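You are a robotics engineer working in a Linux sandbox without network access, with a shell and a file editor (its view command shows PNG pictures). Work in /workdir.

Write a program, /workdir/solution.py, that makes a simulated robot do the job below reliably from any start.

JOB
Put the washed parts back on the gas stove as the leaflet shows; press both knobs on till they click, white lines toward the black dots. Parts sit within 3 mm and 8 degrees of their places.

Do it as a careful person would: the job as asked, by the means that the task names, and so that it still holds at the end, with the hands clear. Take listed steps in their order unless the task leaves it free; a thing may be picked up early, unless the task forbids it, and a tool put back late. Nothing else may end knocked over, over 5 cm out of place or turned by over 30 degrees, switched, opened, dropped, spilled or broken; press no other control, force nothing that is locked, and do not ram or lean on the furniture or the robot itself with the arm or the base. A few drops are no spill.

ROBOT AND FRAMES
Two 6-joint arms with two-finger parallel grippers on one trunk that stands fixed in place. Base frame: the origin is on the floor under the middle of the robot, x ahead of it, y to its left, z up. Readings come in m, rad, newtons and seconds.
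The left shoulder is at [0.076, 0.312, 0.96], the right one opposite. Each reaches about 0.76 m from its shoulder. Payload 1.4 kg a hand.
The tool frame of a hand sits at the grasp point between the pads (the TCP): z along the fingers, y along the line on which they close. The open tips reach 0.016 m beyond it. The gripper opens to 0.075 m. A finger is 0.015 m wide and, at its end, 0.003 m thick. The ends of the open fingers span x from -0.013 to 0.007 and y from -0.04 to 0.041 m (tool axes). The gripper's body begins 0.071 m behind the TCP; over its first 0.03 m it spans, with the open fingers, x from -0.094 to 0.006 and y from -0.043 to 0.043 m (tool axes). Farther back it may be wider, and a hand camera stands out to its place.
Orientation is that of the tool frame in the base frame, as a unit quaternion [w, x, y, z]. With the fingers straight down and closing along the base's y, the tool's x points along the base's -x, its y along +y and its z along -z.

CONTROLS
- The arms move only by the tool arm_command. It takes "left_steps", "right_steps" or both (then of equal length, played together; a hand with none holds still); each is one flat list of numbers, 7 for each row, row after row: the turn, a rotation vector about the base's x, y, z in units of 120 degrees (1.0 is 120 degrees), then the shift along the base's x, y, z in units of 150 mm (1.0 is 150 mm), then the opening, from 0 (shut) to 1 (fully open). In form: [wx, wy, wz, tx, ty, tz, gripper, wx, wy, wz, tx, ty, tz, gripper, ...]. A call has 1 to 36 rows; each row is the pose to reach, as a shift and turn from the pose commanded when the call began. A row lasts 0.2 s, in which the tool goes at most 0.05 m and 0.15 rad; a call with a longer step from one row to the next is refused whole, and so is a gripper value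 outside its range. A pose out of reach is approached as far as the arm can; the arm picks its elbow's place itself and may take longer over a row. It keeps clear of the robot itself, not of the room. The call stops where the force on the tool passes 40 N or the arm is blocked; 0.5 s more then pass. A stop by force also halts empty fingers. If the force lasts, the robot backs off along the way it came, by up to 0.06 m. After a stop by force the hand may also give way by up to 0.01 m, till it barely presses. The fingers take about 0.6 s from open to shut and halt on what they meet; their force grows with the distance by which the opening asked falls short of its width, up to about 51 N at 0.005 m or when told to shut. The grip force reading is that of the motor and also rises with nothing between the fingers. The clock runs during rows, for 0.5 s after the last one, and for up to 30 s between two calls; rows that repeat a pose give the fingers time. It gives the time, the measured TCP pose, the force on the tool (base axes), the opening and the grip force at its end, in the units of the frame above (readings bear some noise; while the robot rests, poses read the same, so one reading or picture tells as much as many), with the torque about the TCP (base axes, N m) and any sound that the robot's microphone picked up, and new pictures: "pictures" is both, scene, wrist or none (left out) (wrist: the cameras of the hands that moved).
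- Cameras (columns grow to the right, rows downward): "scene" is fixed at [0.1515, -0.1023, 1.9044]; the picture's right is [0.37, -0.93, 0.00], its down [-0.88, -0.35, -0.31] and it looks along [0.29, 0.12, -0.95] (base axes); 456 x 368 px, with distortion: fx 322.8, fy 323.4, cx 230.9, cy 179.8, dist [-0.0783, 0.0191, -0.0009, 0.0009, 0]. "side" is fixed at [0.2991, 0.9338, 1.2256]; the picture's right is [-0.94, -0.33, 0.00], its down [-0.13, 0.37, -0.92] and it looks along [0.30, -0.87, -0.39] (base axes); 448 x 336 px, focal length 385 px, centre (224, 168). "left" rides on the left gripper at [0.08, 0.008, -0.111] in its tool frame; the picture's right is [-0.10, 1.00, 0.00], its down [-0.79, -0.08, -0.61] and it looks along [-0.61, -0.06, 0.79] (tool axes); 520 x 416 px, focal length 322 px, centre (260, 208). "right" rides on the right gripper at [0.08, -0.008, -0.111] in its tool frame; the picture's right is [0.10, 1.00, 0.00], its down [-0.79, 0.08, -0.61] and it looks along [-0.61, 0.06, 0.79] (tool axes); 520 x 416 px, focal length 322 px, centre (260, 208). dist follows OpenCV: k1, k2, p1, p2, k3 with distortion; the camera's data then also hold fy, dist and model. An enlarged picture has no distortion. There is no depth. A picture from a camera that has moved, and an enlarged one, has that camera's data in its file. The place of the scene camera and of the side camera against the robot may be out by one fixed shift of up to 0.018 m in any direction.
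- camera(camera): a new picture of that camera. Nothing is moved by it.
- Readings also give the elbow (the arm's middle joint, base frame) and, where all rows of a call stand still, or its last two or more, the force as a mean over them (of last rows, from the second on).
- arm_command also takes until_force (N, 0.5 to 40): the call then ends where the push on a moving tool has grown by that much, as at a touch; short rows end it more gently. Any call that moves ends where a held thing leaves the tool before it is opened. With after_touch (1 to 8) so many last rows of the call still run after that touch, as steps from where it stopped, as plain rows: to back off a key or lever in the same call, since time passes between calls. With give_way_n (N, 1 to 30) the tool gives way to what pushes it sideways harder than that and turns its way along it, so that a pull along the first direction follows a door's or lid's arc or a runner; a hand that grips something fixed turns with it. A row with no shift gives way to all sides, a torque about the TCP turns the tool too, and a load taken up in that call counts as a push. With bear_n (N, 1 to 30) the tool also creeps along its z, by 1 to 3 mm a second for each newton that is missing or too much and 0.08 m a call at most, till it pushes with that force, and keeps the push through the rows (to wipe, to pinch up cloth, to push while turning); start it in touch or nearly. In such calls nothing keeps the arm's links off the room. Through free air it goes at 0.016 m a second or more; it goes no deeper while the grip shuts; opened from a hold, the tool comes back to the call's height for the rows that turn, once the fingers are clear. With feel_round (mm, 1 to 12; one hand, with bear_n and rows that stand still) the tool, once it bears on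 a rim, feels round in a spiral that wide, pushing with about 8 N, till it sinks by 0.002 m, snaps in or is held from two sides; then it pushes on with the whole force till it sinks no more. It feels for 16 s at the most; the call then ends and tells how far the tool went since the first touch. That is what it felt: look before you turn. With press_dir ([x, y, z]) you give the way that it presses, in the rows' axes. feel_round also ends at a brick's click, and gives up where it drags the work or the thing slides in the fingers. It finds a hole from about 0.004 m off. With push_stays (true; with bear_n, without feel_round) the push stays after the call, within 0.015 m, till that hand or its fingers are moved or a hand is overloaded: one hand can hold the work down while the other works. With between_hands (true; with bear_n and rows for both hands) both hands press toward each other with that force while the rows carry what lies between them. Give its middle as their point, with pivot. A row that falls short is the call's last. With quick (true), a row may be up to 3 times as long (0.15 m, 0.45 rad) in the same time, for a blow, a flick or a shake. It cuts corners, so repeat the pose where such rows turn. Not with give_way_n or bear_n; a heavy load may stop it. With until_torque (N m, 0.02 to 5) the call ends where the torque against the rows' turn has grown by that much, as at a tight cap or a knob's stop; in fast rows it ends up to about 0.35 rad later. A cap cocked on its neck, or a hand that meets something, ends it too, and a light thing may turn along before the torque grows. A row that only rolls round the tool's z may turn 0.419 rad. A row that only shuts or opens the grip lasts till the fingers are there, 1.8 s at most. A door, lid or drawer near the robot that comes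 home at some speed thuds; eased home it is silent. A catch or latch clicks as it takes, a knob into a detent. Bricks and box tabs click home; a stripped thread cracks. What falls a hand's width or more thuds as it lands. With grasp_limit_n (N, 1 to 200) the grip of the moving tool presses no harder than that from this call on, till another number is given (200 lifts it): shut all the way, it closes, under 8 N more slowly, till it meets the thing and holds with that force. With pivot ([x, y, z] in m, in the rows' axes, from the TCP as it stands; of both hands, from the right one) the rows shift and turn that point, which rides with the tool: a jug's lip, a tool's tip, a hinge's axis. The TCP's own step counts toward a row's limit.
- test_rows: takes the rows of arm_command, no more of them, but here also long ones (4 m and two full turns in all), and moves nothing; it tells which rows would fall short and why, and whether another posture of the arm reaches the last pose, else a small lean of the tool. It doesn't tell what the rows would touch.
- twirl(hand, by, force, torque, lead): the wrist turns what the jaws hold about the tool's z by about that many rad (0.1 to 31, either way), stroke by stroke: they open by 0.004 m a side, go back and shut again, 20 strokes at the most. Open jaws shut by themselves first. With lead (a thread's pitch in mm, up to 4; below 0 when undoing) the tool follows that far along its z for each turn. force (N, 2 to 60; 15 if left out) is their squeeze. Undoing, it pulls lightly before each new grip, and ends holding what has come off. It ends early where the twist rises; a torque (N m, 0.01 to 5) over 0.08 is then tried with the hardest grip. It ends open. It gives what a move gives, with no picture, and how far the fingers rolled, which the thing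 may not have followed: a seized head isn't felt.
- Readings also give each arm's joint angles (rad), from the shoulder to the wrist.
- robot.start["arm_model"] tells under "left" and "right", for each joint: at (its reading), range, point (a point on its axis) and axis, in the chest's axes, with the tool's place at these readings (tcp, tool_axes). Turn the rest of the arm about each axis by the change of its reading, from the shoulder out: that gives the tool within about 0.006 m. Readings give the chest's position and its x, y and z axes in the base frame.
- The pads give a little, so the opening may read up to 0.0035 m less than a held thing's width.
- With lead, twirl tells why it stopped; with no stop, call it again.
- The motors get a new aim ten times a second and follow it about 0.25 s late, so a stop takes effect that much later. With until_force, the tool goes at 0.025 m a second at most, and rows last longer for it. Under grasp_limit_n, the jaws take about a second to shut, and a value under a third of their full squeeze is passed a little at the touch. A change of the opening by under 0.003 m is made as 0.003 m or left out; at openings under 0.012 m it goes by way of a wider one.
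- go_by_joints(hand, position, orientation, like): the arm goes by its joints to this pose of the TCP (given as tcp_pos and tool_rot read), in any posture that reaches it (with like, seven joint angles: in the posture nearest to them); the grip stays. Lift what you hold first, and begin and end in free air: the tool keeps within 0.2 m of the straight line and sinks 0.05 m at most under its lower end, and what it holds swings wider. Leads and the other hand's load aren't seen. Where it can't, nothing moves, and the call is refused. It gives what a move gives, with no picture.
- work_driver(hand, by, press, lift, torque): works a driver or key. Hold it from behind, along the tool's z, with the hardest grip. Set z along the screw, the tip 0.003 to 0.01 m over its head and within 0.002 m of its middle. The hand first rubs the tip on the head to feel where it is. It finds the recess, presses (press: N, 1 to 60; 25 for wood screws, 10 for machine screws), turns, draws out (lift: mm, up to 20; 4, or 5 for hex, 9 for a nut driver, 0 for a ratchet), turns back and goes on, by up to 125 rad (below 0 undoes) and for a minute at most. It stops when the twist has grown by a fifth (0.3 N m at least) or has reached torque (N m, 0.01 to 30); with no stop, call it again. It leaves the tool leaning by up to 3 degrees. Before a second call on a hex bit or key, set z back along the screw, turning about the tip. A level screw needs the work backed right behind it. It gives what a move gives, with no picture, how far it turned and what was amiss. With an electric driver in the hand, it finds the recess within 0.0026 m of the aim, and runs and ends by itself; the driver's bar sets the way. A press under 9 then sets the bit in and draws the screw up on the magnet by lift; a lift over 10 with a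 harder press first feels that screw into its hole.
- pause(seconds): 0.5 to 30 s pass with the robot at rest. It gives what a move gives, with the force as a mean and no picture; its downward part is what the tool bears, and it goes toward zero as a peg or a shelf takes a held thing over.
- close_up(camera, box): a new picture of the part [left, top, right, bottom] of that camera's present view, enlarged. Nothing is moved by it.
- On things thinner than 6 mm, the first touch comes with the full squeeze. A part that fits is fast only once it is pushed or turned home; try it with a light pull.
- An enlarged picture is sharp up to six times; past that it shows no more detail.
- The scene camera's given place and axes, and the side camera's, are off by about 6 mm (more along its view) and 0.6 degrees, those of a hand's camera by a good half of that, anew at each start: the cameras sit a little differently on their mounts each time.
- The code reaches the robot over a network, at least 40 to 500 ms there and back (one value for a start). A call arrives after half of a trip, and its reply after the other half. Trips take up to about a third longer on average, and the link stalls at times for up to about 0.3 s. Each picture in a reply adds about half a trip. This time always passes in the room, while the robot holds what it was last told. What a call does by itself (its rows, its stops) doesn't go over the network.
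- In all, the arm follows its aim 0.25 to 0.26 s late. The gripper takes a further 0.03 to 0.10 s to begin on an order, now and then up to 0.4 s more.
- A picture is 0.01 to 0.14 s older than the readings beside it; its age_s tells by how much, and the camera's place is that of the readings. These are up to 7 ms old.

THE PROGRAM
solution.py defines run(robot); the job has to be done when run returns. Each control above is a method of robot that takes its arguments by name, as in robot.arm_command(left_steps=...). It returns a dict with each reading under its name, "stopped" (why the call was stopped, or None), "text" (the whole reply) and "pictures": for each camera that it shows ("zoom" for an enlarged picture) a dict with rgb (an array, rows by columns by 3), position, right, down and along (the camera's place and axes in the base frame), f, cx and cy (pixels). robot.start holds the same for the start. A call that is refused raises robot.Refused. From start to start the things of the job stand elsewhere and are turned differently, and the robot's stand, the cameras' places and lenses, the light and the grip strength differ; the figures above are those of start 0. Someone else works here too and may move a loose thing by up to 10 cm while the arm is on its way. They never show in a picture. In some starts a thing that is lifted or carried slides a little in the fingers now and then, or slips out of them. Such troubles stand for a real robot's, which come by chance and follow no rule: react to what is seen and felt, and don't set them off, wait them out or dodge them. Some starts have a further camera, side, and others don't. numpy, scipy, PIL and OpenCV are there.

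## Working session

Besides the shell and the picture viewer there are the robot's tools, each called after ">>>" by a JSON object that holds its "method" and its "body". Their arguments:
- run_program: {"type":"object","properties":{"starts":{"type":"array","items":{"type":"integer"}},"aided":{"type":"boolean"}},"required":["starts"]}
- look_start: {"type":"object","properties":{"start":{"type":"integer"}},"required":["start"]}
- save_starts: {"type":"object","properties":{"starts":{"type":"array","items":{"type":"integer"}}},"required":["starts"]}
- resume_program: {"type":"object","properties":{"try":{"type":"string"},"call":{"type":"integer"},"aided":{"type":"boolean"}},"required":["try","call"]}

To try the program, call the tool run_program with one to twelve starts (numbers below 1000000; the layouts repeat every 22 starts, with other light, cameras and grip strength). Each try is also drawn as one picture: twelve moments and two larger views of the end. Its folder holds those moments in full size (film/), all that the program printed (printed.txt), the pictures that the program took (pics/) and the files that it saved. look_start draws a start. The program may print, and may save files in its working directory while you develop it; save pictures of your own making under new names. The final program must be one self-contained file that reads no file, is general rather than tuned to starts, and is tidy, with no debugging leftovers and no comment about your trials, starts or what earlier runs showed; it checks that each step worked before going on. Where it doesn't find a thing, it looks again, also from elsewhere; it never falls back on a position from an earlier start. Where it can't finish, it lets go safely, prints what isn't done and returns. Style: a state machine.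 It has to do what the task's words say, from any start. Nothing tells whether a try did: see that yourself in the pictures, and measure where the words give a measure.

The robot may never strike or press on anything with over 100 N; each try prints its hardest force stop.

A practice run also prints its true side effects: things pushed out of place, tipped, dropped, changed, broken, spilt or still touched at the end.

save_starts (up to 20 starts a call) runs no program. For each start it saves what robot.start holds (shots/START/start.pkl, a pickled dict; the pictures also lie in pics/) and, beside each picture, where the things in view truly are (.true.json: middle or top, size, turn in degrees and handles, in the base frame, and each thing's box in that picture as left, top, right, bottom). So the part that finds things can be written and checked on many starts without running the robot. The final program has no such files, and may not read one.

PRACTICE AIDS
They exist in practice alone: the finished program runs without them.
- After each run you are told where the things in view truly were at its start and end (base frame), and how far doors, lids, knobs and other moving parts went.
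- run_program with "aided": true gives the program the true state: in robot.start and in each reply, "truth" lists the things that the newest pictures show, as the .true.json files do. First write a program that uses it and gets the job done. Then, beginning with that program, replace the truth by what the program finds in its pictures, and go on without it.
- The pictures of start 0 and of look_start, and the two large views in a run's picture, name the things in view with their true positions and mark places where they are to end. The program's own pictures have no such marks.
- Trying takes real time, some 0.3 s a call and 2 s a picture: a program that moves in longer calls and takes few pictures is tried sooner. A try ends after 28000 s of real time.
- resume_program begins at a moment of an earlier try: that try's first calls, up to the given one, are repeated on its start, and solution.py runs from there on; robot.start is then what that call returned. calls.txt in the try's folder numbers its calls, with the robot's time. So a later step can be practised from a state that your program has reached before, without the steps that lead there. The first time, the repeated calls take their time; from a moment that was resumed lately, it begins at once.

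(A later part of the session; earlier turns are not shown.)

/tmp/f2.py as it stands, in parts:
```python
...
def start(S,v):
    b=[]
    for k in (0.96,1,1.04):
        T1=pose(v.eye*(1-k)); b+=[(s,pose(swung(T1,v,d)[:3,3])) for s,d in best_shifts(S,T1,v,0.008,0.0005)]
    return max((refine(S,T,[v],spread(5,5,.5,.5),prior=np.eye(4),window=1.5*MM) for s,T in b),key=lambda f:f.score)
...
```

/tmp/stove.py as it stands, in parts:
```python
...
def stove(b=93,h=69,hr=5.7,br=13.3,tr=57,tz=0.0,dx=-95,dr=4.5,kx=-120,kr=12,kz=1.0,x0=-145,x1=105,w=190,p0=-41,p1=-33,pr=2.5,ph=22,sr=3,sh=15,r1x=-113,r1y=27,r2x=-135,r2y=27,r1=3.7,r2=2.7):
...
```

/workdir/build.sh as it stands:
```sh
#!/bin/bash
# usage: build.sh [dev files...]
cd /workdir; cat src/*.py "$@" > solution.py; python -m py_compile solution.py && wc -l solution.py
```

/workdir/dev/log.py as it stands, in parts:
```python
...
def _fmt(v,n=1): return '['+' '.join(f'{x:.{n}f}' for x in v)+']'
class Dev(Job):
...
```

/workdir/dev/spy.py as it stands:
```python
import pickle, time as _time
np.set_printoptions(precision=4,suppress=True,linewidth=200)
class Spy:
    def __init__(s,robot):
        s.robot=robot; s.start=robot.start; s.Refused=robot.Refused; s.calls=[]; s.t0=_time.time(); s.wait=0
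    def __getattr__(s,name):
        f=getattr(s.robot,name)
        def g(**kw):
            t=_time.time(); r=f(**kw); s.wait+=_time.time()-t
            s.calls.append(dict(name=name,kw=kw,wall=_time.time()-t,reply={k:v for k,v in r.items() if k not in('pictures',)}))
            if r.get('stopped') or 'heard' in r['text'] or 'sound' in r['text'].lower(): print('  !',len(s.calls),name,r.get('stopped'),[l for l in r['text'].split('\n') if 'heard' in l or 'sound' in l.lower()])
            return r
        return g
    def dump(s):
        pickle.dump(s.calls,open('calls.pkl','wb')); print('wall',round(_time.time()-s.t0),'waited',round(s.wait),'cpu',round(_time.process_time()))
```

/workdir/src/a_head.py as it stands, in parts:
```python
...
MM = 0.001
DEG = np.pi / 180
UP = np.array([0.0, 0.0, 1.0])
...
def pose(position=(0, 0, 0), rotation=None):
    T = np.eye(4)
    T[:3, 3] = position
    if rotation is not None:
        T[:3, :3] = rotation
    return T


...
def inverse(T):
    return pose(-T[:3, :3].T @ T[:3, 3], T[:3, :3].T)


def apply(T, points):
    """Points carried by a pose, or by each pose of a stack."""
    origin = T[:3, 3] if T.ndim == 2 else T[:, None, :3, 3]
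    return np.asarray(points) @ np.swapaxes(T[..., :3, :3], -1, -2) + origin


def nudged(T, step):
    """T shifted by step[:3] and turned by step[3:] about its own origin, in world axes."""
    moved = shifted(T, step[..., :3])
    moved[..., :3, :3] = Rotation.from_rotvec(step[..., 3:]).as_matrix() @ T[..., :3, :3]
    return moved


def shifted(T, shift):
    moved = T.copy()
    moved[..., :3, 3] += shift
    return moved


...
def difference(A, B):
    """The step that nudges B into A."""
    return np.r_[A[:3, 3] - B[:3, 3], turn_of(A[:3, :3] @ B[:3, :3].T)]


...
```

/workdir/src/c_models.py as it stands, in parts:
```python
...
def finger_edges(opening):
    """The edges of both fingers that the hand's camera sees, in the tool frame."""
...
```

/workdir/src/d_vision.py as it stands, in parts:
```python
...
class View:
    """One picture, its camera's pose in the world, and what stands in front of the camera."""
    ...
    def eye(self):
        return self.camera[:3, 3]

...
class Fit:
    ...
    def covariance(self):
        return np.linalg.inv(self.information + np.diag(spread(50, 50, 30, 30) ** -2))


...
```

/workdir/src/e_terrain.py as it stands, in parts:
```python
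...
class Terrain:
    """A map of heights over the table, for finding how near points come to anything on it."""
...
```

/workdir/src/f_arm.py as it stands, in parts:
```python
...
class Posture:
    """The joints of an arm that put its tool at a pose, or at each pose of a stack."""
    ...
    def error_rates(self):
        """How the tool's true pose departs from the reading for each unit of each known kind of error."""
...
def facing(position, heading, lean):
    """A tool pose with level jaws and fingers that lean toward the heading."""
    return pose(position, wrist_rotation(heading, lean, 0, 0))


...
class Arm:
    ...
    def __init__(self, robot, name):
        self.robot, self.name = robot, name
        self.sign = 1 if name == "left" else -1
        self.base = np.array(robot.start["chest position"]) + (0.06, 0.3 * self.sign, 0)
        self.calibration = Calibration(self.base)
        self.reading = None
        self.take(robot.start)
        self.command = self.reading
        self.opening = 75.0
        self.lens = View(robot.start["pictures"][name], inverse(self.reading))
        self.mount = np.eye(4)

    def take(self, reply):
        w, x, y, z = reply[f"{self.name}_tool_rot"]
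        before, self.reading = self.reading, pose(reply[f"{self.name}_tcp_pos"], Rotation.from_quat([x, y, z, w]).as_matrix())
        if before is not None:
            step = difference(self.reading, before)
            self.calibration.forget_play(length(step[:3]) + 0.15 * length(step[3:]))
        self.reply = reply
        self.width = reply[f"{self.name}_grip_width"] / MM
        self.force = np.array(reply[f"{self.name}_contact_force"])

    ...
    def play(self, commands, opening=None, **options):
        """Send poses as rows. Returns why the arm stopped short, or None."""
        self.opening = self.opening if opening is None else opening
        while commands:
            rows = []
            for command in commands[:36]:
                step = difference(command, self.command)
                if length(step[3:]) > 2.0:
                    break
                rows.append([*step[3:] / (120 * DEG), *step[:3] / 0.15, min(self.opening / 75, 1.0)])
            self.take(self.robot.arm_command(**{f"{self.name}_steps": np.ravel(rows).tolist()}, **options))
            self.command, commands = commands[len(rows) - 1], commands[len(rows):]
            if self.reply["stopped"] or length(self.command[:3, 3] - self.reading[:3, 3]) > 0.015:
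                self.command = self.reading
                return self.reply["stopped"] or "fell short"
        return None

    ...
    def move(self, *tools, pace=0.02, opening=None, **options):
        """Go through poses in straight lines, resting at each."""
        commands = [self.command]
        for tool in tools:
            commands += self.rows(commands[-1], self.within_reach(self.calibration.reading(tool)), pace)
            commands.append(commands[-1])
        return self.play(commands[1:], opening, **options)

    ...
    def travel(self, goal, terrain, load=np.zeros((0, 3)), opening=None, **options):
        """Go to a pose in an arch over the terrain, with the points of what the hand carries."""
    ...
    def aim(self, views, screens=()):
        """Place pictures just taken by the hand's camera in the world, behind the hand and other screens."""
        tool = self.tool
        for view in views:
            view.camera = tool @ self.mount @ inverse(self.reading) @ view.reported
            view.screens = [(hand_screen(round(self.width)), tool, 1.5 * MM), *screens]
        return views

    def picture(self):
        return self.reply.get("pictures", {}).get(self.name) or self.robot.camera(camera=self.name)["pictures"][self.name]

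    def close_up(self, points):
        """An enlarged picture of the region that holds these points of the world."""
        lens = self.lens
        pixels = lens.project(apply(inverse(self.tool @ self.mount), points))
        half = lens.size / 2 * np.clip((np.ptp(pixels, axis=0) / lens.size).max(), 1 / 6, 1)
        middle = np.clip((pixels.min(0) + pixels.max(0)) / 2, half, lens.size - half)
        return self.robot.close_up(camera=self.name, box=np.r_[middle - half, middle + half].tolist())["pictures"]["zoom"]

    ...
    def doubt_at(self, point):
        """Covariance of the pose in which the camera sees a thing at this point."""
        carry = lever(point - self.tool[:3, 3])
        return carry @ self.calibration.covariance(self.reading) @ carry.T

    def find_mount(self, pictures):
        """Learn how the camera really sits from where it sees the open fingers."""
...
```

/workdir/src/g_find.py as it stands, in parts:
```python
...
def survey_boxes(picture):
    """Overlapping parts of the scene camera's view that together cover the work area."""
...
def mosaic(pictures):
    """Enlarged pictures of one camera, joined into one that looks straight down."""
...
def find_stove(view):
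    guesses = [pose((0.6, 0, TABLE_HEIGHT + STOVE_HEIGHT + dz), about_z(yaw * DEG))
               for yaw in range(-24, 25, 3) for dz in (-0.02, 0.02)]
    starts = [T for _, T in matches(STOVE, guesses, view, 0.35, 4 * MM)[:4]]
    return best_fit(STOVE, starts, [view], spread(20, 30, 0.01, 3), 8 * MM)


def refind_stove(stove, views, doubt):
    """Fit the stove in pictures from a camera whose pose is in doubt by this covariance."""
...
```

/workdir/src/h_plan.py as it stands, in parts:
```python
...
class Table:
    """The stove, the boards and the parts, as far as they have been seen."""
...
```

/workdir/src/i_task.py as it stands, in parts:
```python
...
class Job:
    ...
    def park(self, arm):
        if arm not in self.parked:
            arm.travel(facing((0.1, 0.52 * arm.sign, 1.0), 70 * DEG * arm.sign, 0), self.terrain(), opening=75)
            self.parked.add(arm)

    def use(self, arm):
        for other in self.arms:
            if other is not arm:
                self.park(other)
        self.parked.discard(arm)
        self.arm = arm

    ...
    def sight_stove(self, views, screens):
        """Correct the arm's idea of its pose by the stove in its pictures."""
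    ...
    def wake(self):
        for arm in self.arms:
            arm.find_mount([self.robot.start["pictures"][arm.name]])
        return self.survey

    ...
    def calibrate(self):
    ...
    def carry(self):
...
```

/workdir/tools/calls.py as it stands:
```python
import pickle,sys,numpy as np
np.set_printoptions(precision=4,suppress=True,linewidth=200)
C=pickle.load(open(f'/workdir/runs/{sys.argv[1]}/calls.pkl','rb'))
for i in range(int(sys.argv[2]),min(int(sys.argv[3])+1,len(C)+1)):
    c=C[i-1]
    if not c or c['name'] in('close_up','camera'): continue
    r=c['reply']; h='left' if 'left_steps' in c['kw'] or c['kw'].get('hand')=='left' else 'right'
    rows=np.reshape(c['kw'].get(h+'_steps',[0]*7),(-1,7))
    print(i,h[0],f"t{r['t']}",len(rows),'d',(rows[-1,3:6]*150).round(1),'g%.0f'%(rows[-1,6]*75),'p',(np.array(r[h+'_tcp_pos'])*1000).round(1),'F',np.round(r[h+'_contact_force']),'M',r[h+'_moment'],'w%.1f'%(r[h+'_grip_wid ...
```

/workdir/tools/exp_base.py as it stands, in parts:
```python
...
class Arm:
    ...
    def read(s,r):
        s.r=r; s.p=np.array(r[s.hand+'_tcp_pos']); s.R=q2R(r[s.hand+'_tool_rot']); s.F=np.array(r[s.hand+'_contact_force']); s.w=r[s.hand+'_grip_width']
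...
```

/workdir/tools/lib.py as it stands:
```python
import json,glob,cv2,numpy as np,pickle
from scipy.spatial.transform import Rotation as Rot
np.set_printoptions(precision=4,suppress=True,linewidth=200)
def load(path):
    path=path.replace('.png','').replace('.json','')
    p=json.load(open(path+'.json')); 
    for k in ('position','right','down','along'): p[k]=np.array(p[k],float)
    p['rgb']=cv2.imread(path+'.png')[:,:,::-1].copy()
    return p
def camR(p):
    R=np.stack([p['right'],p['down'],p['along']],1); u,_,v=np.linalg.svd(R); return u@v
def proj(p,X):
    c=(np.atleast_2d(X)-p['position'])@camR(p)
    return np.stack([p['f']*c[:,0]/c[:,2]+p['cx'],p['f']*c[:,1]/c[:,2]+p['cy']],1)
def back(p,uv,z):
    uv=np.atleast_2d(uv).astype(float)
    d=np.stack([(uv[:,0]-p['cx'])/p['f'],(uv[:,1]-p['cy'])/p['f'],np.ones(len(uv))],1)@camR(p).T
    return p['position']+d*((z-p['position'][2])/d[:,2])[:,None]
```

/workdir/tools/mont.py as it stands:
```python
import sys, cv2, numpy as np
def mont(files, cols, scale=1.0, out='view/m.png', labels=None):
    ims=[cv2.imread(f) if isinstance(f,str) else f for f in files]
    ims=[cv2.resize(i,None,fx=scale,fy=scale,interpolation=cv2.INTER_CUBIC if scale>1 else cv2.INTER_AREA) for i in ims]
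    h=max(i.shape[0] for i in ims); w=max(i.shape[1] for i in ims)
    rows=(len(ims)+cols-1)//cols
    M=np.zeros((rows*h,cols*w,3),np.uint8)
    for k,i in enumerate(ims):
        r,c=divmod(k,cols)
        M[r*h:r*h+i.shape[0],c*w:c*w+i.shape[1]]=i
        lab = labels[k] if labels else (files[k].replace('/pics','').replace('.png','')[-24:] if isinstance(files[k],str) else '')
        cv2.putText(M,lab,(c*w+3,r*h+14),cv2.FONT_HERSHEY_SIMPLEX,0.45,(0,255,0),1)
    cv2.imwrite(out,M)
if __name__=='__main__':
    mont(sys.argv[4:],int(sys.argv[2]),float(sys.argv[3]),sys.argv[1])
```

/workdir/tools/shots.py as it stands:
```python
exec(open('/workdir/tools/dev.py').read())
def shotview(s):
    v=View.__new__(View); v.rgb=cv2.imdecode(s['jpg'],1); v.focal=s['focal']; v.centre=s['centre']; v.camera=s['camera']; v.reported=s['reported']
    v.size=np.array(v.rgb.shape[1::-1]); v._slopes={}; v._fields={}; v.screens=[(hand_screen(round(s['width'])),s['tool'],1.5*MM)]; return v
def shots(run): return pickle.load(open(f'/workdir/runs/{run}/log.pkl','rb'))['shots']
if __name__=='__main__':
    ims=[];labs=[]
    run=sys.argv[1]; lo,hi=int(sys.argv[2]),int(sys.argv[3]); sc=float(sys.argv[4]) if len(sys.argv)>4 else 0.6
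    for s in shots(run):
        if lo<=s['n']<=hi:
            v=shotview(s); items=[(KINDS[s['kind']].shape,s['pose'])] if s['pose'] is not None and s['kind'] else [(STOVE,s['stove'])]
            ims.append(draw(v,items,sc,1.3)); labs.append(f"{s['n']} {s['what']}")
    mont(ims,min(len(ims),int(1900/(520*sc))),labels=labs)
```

View /workdir/view/m.png

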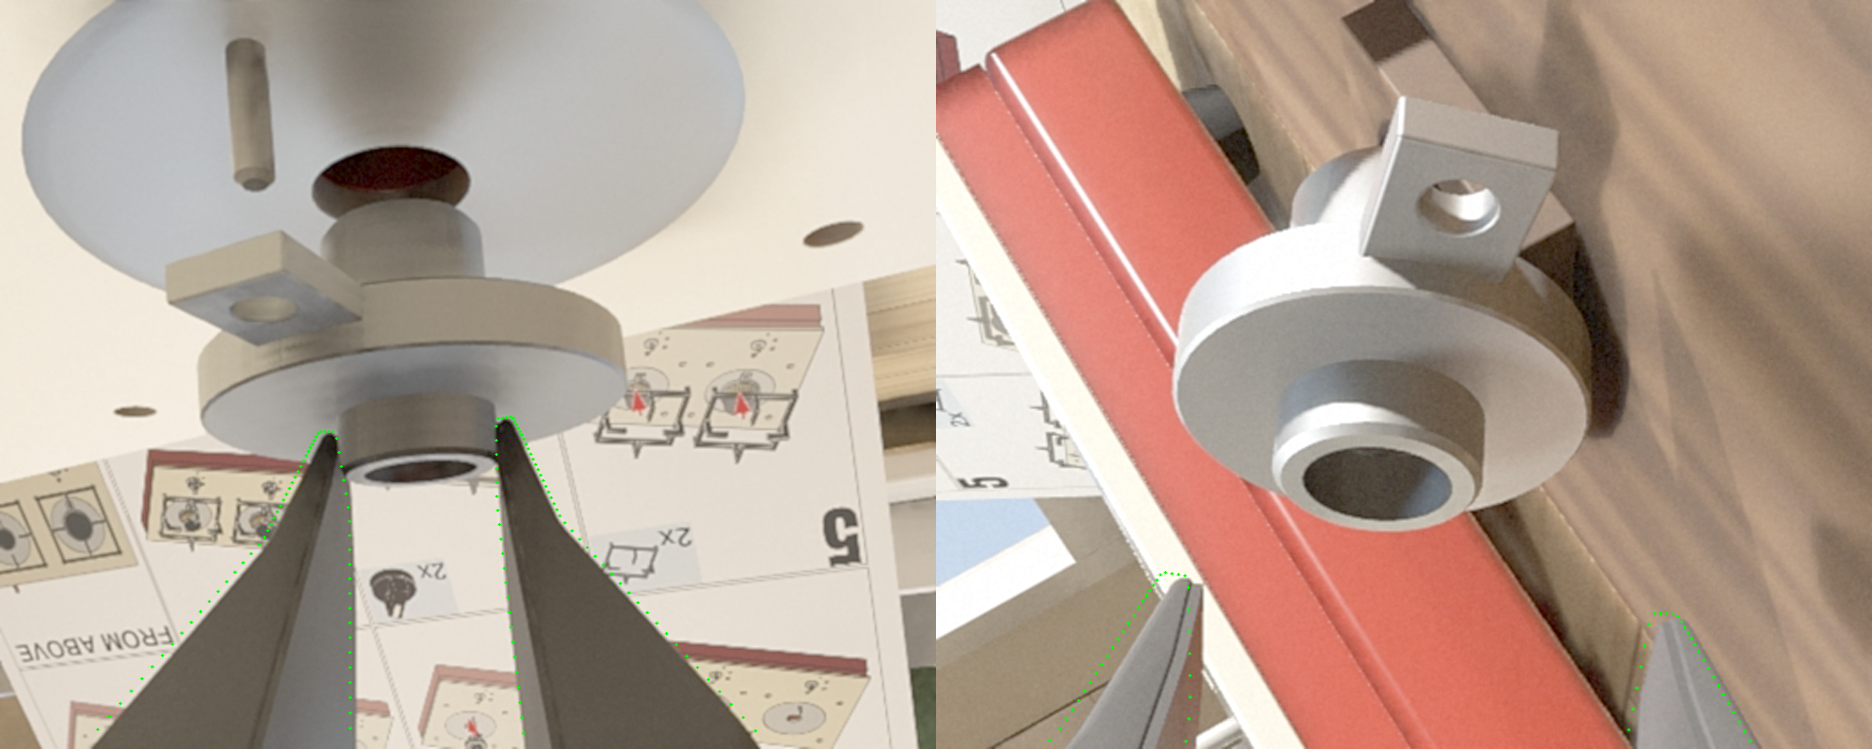

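```bash
cd /workdir
cat > dev/touch.py <<'E'
def run(robot):
    robot=Spy(robot); job=Dev(robot); job.shots=[]; job.snaps=[]; job.note=lambda *a: None
    job.wake()
    for arm in job.arms:
        m0=arm.mount.copy(); pts=apply(arm.tool,finger_edges(75).points[finger_edges(75).points[:,2]>-0.012])
        z=arm.close_up(pts); ok=arm.find_mount([z,robot.start['pictures'][arm.name]])
        print('mount',_fmt(difference(m0,np.eye(4))/_U),_fmt(difference(arm.mount,np.eye(4))/_U),ok)
    for arm in job.arms: job.park(arm)
    view = mosaic([robot.close_up(camera="scene", box=box)["pictures"]["zoom"] for box in survey_boxes(robot.start["pictures"]["scene"])])
    job.table=Table(find_stove(view).pose,[]); terr=Terrain(job.table.stove[2,3]+0.02); job.terrain=lambda *a: terr
    job.calibrate(); S=job.table.stove; out=[]
    for arm in job.arms:
        job.use(arm)
        spot=apply(S,(-0.135,0.02*arm.sign,0)); az=np.arctan2(*(spot-arm.base)[1::-1])
        for lean in (18,32,46):
            G=facing(spot,az,lean*DEG); G=shifted(G,spot-apply(G,(0.005,0,0.016)))
            arm.travel(shifted(G,0.03*UP),terr,opening=6,pictures='wrist'); job.sight_stove([View(arm.picture())],[])
            arm.move(shifted(G,0.006*UP)); arm.move(shifted(G,-0.009*UP),pace=0.003,pictures='wrist')
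            v=arm.aim([View(arm.picture())]); f=refind_stove(S,v,arm.doubt_at(S[:3,3])); T=inverse(f.pose)@arm.tool
            print(arm.name,lean,round(f.score,2),'tip(4,19) %.1f  (6,16) %.1f  (-9,14) %.1f'%tuple(apply(T,np.array(p)*MM)[2]/MM for p in((4,0,19),(6,0,16),(-9,0,14))),'read %.1f'%((inverse(S)@arm.tool)[2,3]/MM-T[2,3]/MM),_fmt(arm.force),'sd %.2f'%(np.sqrt(f.covariance[2,2])/MM))
            out.append(T)
        arm.move(shifted(G,0.001*UP))
        r=arm.play([arm.command]*8,bear_n=15,press_dir=[0,0,-1]); print('bear',r,_fmt(arm.force),arm.reply['text'].split('chest axes')[1][60:]); print(_fmt(difference(arm.tool,G)/_U))
        arm.command=arm.reading; arm.move(shifted(G,0.04*UP)); print(_fmt(difference(arm.tool,G)/_U))
    pickle.dump(out,open('touch.pkl','wb')); robot.dump()
E
./build.sh dev/spy.py dev/log.py dev/touch.py
```

```text
1582 solution.py
```

>>> {"method": "run_program", "body": {"starts": [0,4,5]}}

```text
start 0: the program ran to its end; ended at 96 s after 47 calls; force stops 0; side effects: none; picture: runs/013_start0/film.png
truly, at the start (base frame, m): large burner body middle [0.519, 0.428, 0.759], turned -44.0 degrees; large burner crown middle [0.43, -0.464, 0.76], turned 14.0 degrees; large burner cap middle [0.453, 0.25, 0.759], turned -91.0 degrees; pan support middle [0.727, 0.363, 0.775], turned 138.0 degrees; small burner body middle [0.552, -0.339, 0.771], turned 0.0 degrees; small burner crown middle [0.408, 0.148, 0.748], turned 69.0 degrees; small burner cap middle [0.543, -0.462, 0.759], turned -91.0 degrees; pan support middle [0.721, -0.421, 0.775], turned -72.0 degrees; gas knob middle [0.559, 0.298, 0.764], turned 149.0 degrees; gas knob middle [0.538, -0.529, 0.752], turned 161.0 degrees; stove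 parts board middle [0.58, -0.385, 0.75], turned -90.0 degrees
truly, at the end (base frame, m): large burner body middle [0.519, 0.428, 0.759], turned -44.0 degrees; large burner crown middle [0.43, -0.464, 0.76], turned 14.0 degrees; large burner cap middle [0.453, 0.25, 0.759], turned -91.0 degrees; pan support middle [0.727, 0.363, 0.775], turned 138.0 degrees; small burner body middle [0.552, -0.339, 0.771], turned 0.0 degrees; small burner crown middle [0.408, 0.148, 0.748], turned 69.0 degrees; small burner cap middle [0.543, -0.462, 0.759], turned -91.0 degrees; pan support middle [0.721, -0.421, 0.775], turned -72.0 degrees; gas knob middle [0.559, 0.298, 0.764], turned 149.0 degrees; gas knob middle [0.538, -0.529, 0.752], turned 161.0 degrees; gas stove middle [0.6, -0.05, 0.784], turned -90.0 degrees; stove parts board middle [0.58, -0.385, 0.75], turned -90.0 degrees; burner parts board middle [0.569, 0.298, 0.75], turned -91.0 degrees; stove leaflet middle [0.884, -0.094, 0.873], turned -93.0 degrees
mount [2.4 3.1 -3.8 0.1 0.0 -0.3] [2.3 3.1 -4.0 0.3 -0.2 -0.1] True
mount [-0.4 0.3 3.1 -0.1 -0.1 0.3] [-0.5 0.4 2.7 -0.3 -0.5 0.3] True
left 18 0.74 tip(4,19) -2.7  (6,16) -0.4  (-9,14) 6.1 read -1.1 [-0.5 0.3 10.4] sd 0.11
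left 32 0.65 tip(4,19) -1.3  (6,16) 0.1  (-9,14) 9.9 read -7.2 [3.2 -1.7 3.5] sd 0.10
left 46 0.52 tip(4,19) 0.1  (6,16) 0.6  (-9,14) 13.1 read -1.0 [-1.4 0.1 4.8] sd 0.10
bear fell short [-2.0 1.6 10.0] 
[22.1 -17.5 -2.8 -5.0 -6.5 -0.0]
[-24.6 20.0 7.7 4.9 6.3 0.1]
right 18 0.72 tip(4,19) -2.1  (6,16) 0.1  (-9,14) 6.7 read -1.5 [0.6 0.3 12.6] sd 0.11
right 32 0.65 tip(4,19) -1.1  (6,16) 0.3  (-9,14) 10.0 read -2.4 [-3.8 -1.6 16.6] sd 0.10
right 46 0.52 tip(4,19) -0.1  (6,16) 0.4  (-9,14) 13.0 read -0.9 [-1.0 -0.4 5.1] sd 0.10
bear fell short [-1.2 -0.3 11.1] 
[25.1 13.0 -3.5 3.8 -7.4 0.0]
[-25.6 -12.6 10.7 -3.7 7.4 0.2]
wall 191 waited 181 cpu 10

start 4: the program ran to its end; ended at 103 s after 46 calls; force stops 0; side effects: none; picture: runs/013_start4/film.png
truly, at the start (base frame, m): large burner body middle [0.52, 0.355, 0.759], turned -98.0 degrees; large burner crown middle [0.41, -0.326, 0.756], turned -93.0 degrees; large burner cap middle [0.458, 0.189, 0.759], turned 112.0 degrees; pan support middle [0.714, 0.266, 0.775], turned -46.0 degrees; small burner body middle [0.552, -0.388, 0.771], turned 0.0 degrees; small burner crown middle [0.415, 0.376, 0.748], turned 0.0 degrees; small burner cap middle [0.654, -0.357, 0.759], turned -141.0 degrees; pan support middle [0.675, -0.499, 0.775], turned -176.0 degrees; gas knob middle [0.534, 0.165, 0.764], turned -19.0 degrees; gas knob middle [0.443, -0.407, 0.764], turned 116.0 degrees; stove parts board middle [0.58, -0.435, 0.75], turned -90.0 degrees
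truly, at the end (base frame, m): large burner body middle [0.52, 0.355, 0.759], turned -98.0 degrees; large burner crown middle [0.41, -0.326, 0.756], turned -93.0 degrees; large burner cap middle [0.458, 0.189, 0.759], turned 112.0 degrees; pan support middle [0.714, 0.266, 0.775], turned -46.0 degrees; small burner body middle [0.552, -0.388, 0.771], turned 0.0 degrees; small burner crown middle [0.415, 0.376, 0.748], turned 0.0 degrees; small burner cap middle [0.654, -0.357, 0.759], turned -141.0 degrees; pan support middle [0.675, -0.499, 0.775], turned -176.0 degrees; gas knob middle [0.534, 0.165, 0.764], turned -19.0 degrees; gas knob middle [0.443, -0.407, 0.764], turned 116.0 degrees; gas stove middle [0.6, -0.1, 0.784], turned -90.0 degrees; stove parts board middle [0.58, -0.435, 0.75], turned -90.0 degrees; burner parts board middle [0.573, 0.228, 0.75], turned -89.0 degrees; stove leaflet middle [0.91, -0.15, 0.873], turned -99.0 degrees
mount [-0.8 0.1 2.6 -0.1 0.2 -0.1] [-0.9 0.1 2.5 -0.0 0.1 0.0] True
mount [-3.9 -2.8 -3.3 -0.3 0.1 0.2] [-3.9 -2.7 -3.5 -0.4 -0.0 0.2] True
left 18 0.71 tip(4,19) -1.6  (6,16) 0.6  (-9,14) 7.1 read -1.7 [-3.5 3.6 8.7] sd 0.13
left 32 0.68 tip(4,19) -0.6  (6,16) 0.9  (-9,14) 10.5 read -2.5 [1.8 -1.1 12.5] sd 0.10
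left 46 0.53 tip(4,19) 0.6  (6,16) 1.1  (-9,14) 13.6 read -1.5 [-2.8 2.3 4.7] sd 0.11
bear fell short [0.0 -0.6 10.8] 
[20.4 -17.7 -3.6 -5.0 -6.2 0.2]
[-19.3 18.2 7.4 5.0 6.3 -0.2]
right 18 0.73 tip(4,19) -1.9  (6,16) 0.3  (-9,14) 6.9 read -1.7 [2.1 0.6 15.0] sd 0.11
right 32 0.7 tip(4,19) -0.8  (6,16) 0.7  (-9,14) 10.4 read -2.9 [-5.0 -2.0 18.2] sd 0.10
right 46 0.54 tip(4,19) 0.6  (6,16) 1.1  (-9,14) 13.7 read -1.2 [0.2 0.2 6.4] sd 0.10
bear fell short [-1.9 -1.6 11.3] 
[26.1 11.8 -3.0 3.6 -7.6 -0.1]
[-26.0 -11.6 9.9 -3.3 7.7 0.0]
wall 195 waited 189 cpu 7

start 5: the program ran to its end; ended at 99 s after 48 calls; force stops 0; side effects: none; picture: runs/013_start5/film.png
truly, at the start (base frame, m): large burner body middle [0.481, 0.254, 0.771], turned -60.0 degrees; large burner crown middle [0.399, -0.337, 0.756], turned 152.0 degrees; large burner cap middle [0.463, 0.153, 0.759], turned 83.0 degrees; pan support middle [0.71, 0.257, 0.775], turned -24.0 degrees; small burner body middle [0.544, -0.391, 0.771], turned -5.0 degrees; small burner crown middle [0.38, 0.273, 0.748], turned 34.0 degrees; small burner cap middle [0.397, -0.545, 0.75], turned 115.0 degrees; pan support middle [0.739, -0.471, 0.775], turned -176.0 degrees; gas knob middle [0.533, 0.167, 0.764], turned -17.0 degrees; gas knob middle [0.696, -0.334, 0.76], turned -7.0 degrees; gas stove middle [0.6, -0.1, 0.784], turned -90.0 degrees; stove parts board middle [0.568, -0.439, 0.75], turned -95.0 degrees; burner parts board middle [0.57, 0.231, 0.75], turned -87.0 degrees
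truly, at the end (base frame, m): large burner body middle [0.481, 0.254, 0.771], turned -60.0 degrees; large burner crown middle [0.399, -0.337, 0.756], turned 152.0 degrees; large burner cap middle [0.463, 0.153, 0.759], turned 83.0 degrees; pan support middle [0.71, 0.257, 0.775], turned -24.0 degrees; small burner body middle [0.544, -0.391, 0.771], turned -5.0 degrees; small burner crown middle [0.38, 0.273, 0.748], turned 34.0 degrees; small burner cap middle [0.397, -0.545, 0.75], turned 115.0 degrees; pan support middle [0.739, -0.471, 0.775], turned -176.0 degrees; gas knob middle [0.533, 0.167, 0.764], turned -17.0 degrees; gas knob middle [0.696, -0.334, 0.76], turned -7.0 degrees; gas stove middle [0.6, -0.1, 0.784], turned -90.0 degrees; stove parts board middle [0.568, -0.439, 0.75], turned -95.0 degrees; brown carton front bottom flap middle [0.634, -0.095, 0.512], turned to 0.0 degrees (shut 90.0, open 0.0); brown carton left bottom flap middle [0.638, -0.065, 0.518], turned to 0.0 degrees (shut 90.0, open 0.0); brown carton back bottom flap middle [0.634, -0.245, 0.521], turned to 0.0 degrees (shut 90.0, open 0.0); burner parts board middle [0.57, 0.231, 0.75], turned -87.0 degrees
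truly, parts that move: brown carton back bottom flap turns from 90 (shut) to 0 (open) degrees: 0 at the start, 0 to 0 on the way, 0 at the end; brown carton left bottom flap turns from 90 (shut) to 0 (open) degrees: 0 at the start, 0 to 0 on the way, 0 at the end; brown carton front bottom flap turns from 90 (shut) to 0 (open) degrees: 0 at the start, 0 to 0 on the way, 0 at the end
mount [-1.9 0.7 3.0 0.0 -0.0 0.1] [-2.1 0.7 2.9 0.3 -0.4 0.4] True
mount [0.6 -0.2 0.6 0.2 0.0 0.2] [0.6 -0.2 0.5 0.3 -0.0 0.2] True
left 18 0.7 tip(4,19) -2.4  (6,16) -0.2  (-9,14) 6.4 read -2.0 [-0.9 1.3 8.1] sd 0.12
left 32 0.48 tip(4,19) -0.9  (6,16) 0.6  (-9,14) 10.2 read -2.8 [1.6 -1.1 10.9] sd 0.11
left 46 0.49 tip(4,19) 0.7  (6,16) 1.2  (-9,14) 13.8 read -1.8 [0.0 1.0 5.1] sd 0.10
bear fell short [1.8 -0.9 9.9] 
[19.7 -18.8 -4.0 -5.6 -6.1 0.2]
[-19.8 19.0 7.2 5.6 6.2 0.1]
right 18 0.7 tip(4,19) -2.5  (6,16) -0.3  (-9,14) 6.3 read -1.5 [2.5 -0.1 15.6] sd 0.11
right 32 0.7 tip(4,19) -0.9  (6,16) 0.6  (-9,14) 10.3 read -2.7 [-6.7 -2.6 19.6] sd 0.10
right 46 0.57 tip(4,19) 0.6  (6,16) 1.0  (-9,14) 13.6 read -1.1 [0.7 0.4 5.2] sd 0.10
bear fell short [-2.3 -0.1 11.1] 
[26.9 10.4 -2.6 3.1 -7.9 -0.1]
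[-26.3 -10.2 10.5 -3.2 7.7 0.1]
wall 203 waited 196 cpu 8
```

```bash
cd /workdir && rm -f view/m.png
cat > /tmp/t10.py <<'E'
exec(open('/workdir/tools/dev.py').read())
def rd(r,h):
    w,x,y,z=r[h+'_tool_rot']; return pose(r[h+'_tcp_pos'],Rotation.from_quat([x,y,z,w]).as_matrix())
X=[];Y=[];tag=[]
for run,st in (('012_start0',0),('012_start4',4),('013_start0',0),('013_start4',4),('013_start5',5)):
    C=pickle.load(open(f'runs/{run}/calls.pkl','rb')); s0=pickle.load(open(f'shots/{st}/start.pkl','rb')); cmd={h:rd(s0,h) for h in('left','right')}; ok={'left':True,'right':True}
    for c in C:
        if c['name']!='arm_command': continue
        h='left' if 'left_steps' in c['kw'] else 'right'; r=c['reply']; row=np.reshape(c['kw'][h+'_steps'],(-1,7))[-1]
        cmd[h]=nudged(cmd[h],np.r_[row[3:6]*0.15,row[:3]*120*DEG]); T=rd(r,h)
        if r['stopped']: cmd[h]=T; continue
        if 'bear_n' in c['kw']: ok[h]=False
        if not ok[h]: continue
        base=np.array(s0['chest position'])+(0.06,0.3 if h=='left' else -0.3,0); E=Posture(base,T).error_rates(); J=np.c_[E[:,14],E[:,:5]]
        X.append(np.linalg.solve(J,difference(cmd[h],T))); Y.append(-J.T@np.r_[r[h+'_contact_force'],r[h+'_moment']]); tag.append((run,h))
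X=np.array(X);Y=np.array(Y)
ims=[]
for k in range(6):
    im=np.full((300,300,3),255,np.uint8); sx=np.percentile(abs(X[:,k]),99)*1.2; sy=np.percentile(abs(Y[:,k]),99)*1.2
    for x,y,t in zip(X[:,k],Y[:,k],tag): cv2.circle(im,(int(150+150*x/sx),int(150-150*y/sy)),2,[(255,0,0),(0,0,255),(0,160,0),(0,160,200),(200,0,200),(0,0,0)][hash(t)%6],-1)
    cv2.putText(im,f'{sx/DEG:.2f}deg {sy:.2f}Nm',(5,290),0,0.5,(0,0,0)); ims.append(im)
    print(k,np.polyfit(X[:,k],Y[:,k],1),np.median(abs(Y[:,k])))
mont(ims,6)
E
python /tmp/t10.py; python tools/calls.py 013_start0 20 31
```

```text
0 [1.8294 0.0172] 0.19676
1 [125.6113   0.0146] 0.7752032636979116
2 [39.1078 -0.0707] 1.2782326345385127
3 [-2.1978 -0.2522] 0.816327105219826
4 [ 6.3301 -0.0021] 0.08587791559263769
5 [ 2.2558 -0.0064] 0.0426790042712979
20 l t34.9 22 d [ 389.7 -439.5  -71.3] g75 p [490.9  83.6 931.8] F [-2.  1.  0.] M [0.01, 0.07, 0.05] w75.0 gf 0.1 {'pictures': 'wrist'}  
21 l t38.0 7 d [ -2.3 -93.3 -45.5] g75 p [486.5 -10.7 885.7] F [ 7. -5.  1.] M [0.05, 0.06, 0.0] w75.0 gf 0.2 {'pictures': 'wrist'}  
22 l t41.1 12 d [45.7 39.7  9.2] g75 p [530.8  27.5 892.5] F [ 7. -5.  1.] M [-0.02, 0.08, -0.02] w75.0 gf 0.1 {'pictures': 'wrist'}  
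23 l t43.6 9 d [-53.1 -42.3 -39.9] g6 p [479.9 -13.1 855.8] F [-5.  3.  0.] M [0.04, -0.02, 0.05] w5.7 gf 0.0 {'pictures': 'wrist'}  
24 l t45.6 3 d [  4.5  -6.  -22. ] g6 p [483.4 -19.4 833.8] F [-4.  4.  0.] M [0.11, 0.03, 0.06] w5.7 gf 0.0   
25 l t47.6 7 d [  2.6  -1.9 -15.2] g6 p [485.6 -19.7 825.3] F [-0.  0. 10.] M [-0.07, -0.11, 0.03] w5.7 gf 0.0 {'pictures': 'wrist'}  
26 l t50.1 9 d [-0.9  1.  35.1] g6 p [482.9 -20.4 849.3] F [-3.  2. -1.] M [-0.01, 0.04, -0.01] w5.7 gf 0.0 {'pictures': 'wrist'}  
27 l t52.0 2 d [  3.6  -3.4 -18. ] g6 p [488.1 -24.7 835.5] F [-4.  4.  1.] M [-0.02, 0.0, 0.02] w5.7 gf 0.0   
28 l t54.0 7 d [ -1.   -0.4 -15.6] g6 p [488.6 -25.6 821.2] F [ 3. -2.  4.] M [-0.04, 0.01, -0.05] w5.7 gf 0.1 {'pictures': 'wrist'}  
29 l t57.1 9 d [ 1.3  1.2 38.2] g6 p [489.9 -23.9 857.6] F [ 2. -1.  2.] M [0.04, 0.06, -0.07] w5.7 gf 0.0 {'pictures': 'wrist'}  
30 l t59.1 3 d [ -6.3   3.9 -36.2] g6 p [483.5 -20.  822.2] F [-2.  2.  3.] M [0.05, 0.1, 0.0] w5.7 gf 0.0   
31 l t61.1 7 d [  0.3  -0.6 -15.2] g6 p [490.9 -24.7 814.5] F [-1.  0.  5.] M [0.04, 0.03, 0.02] w5.7 gf 0.2 {'pictures': 'wrist'}  
```

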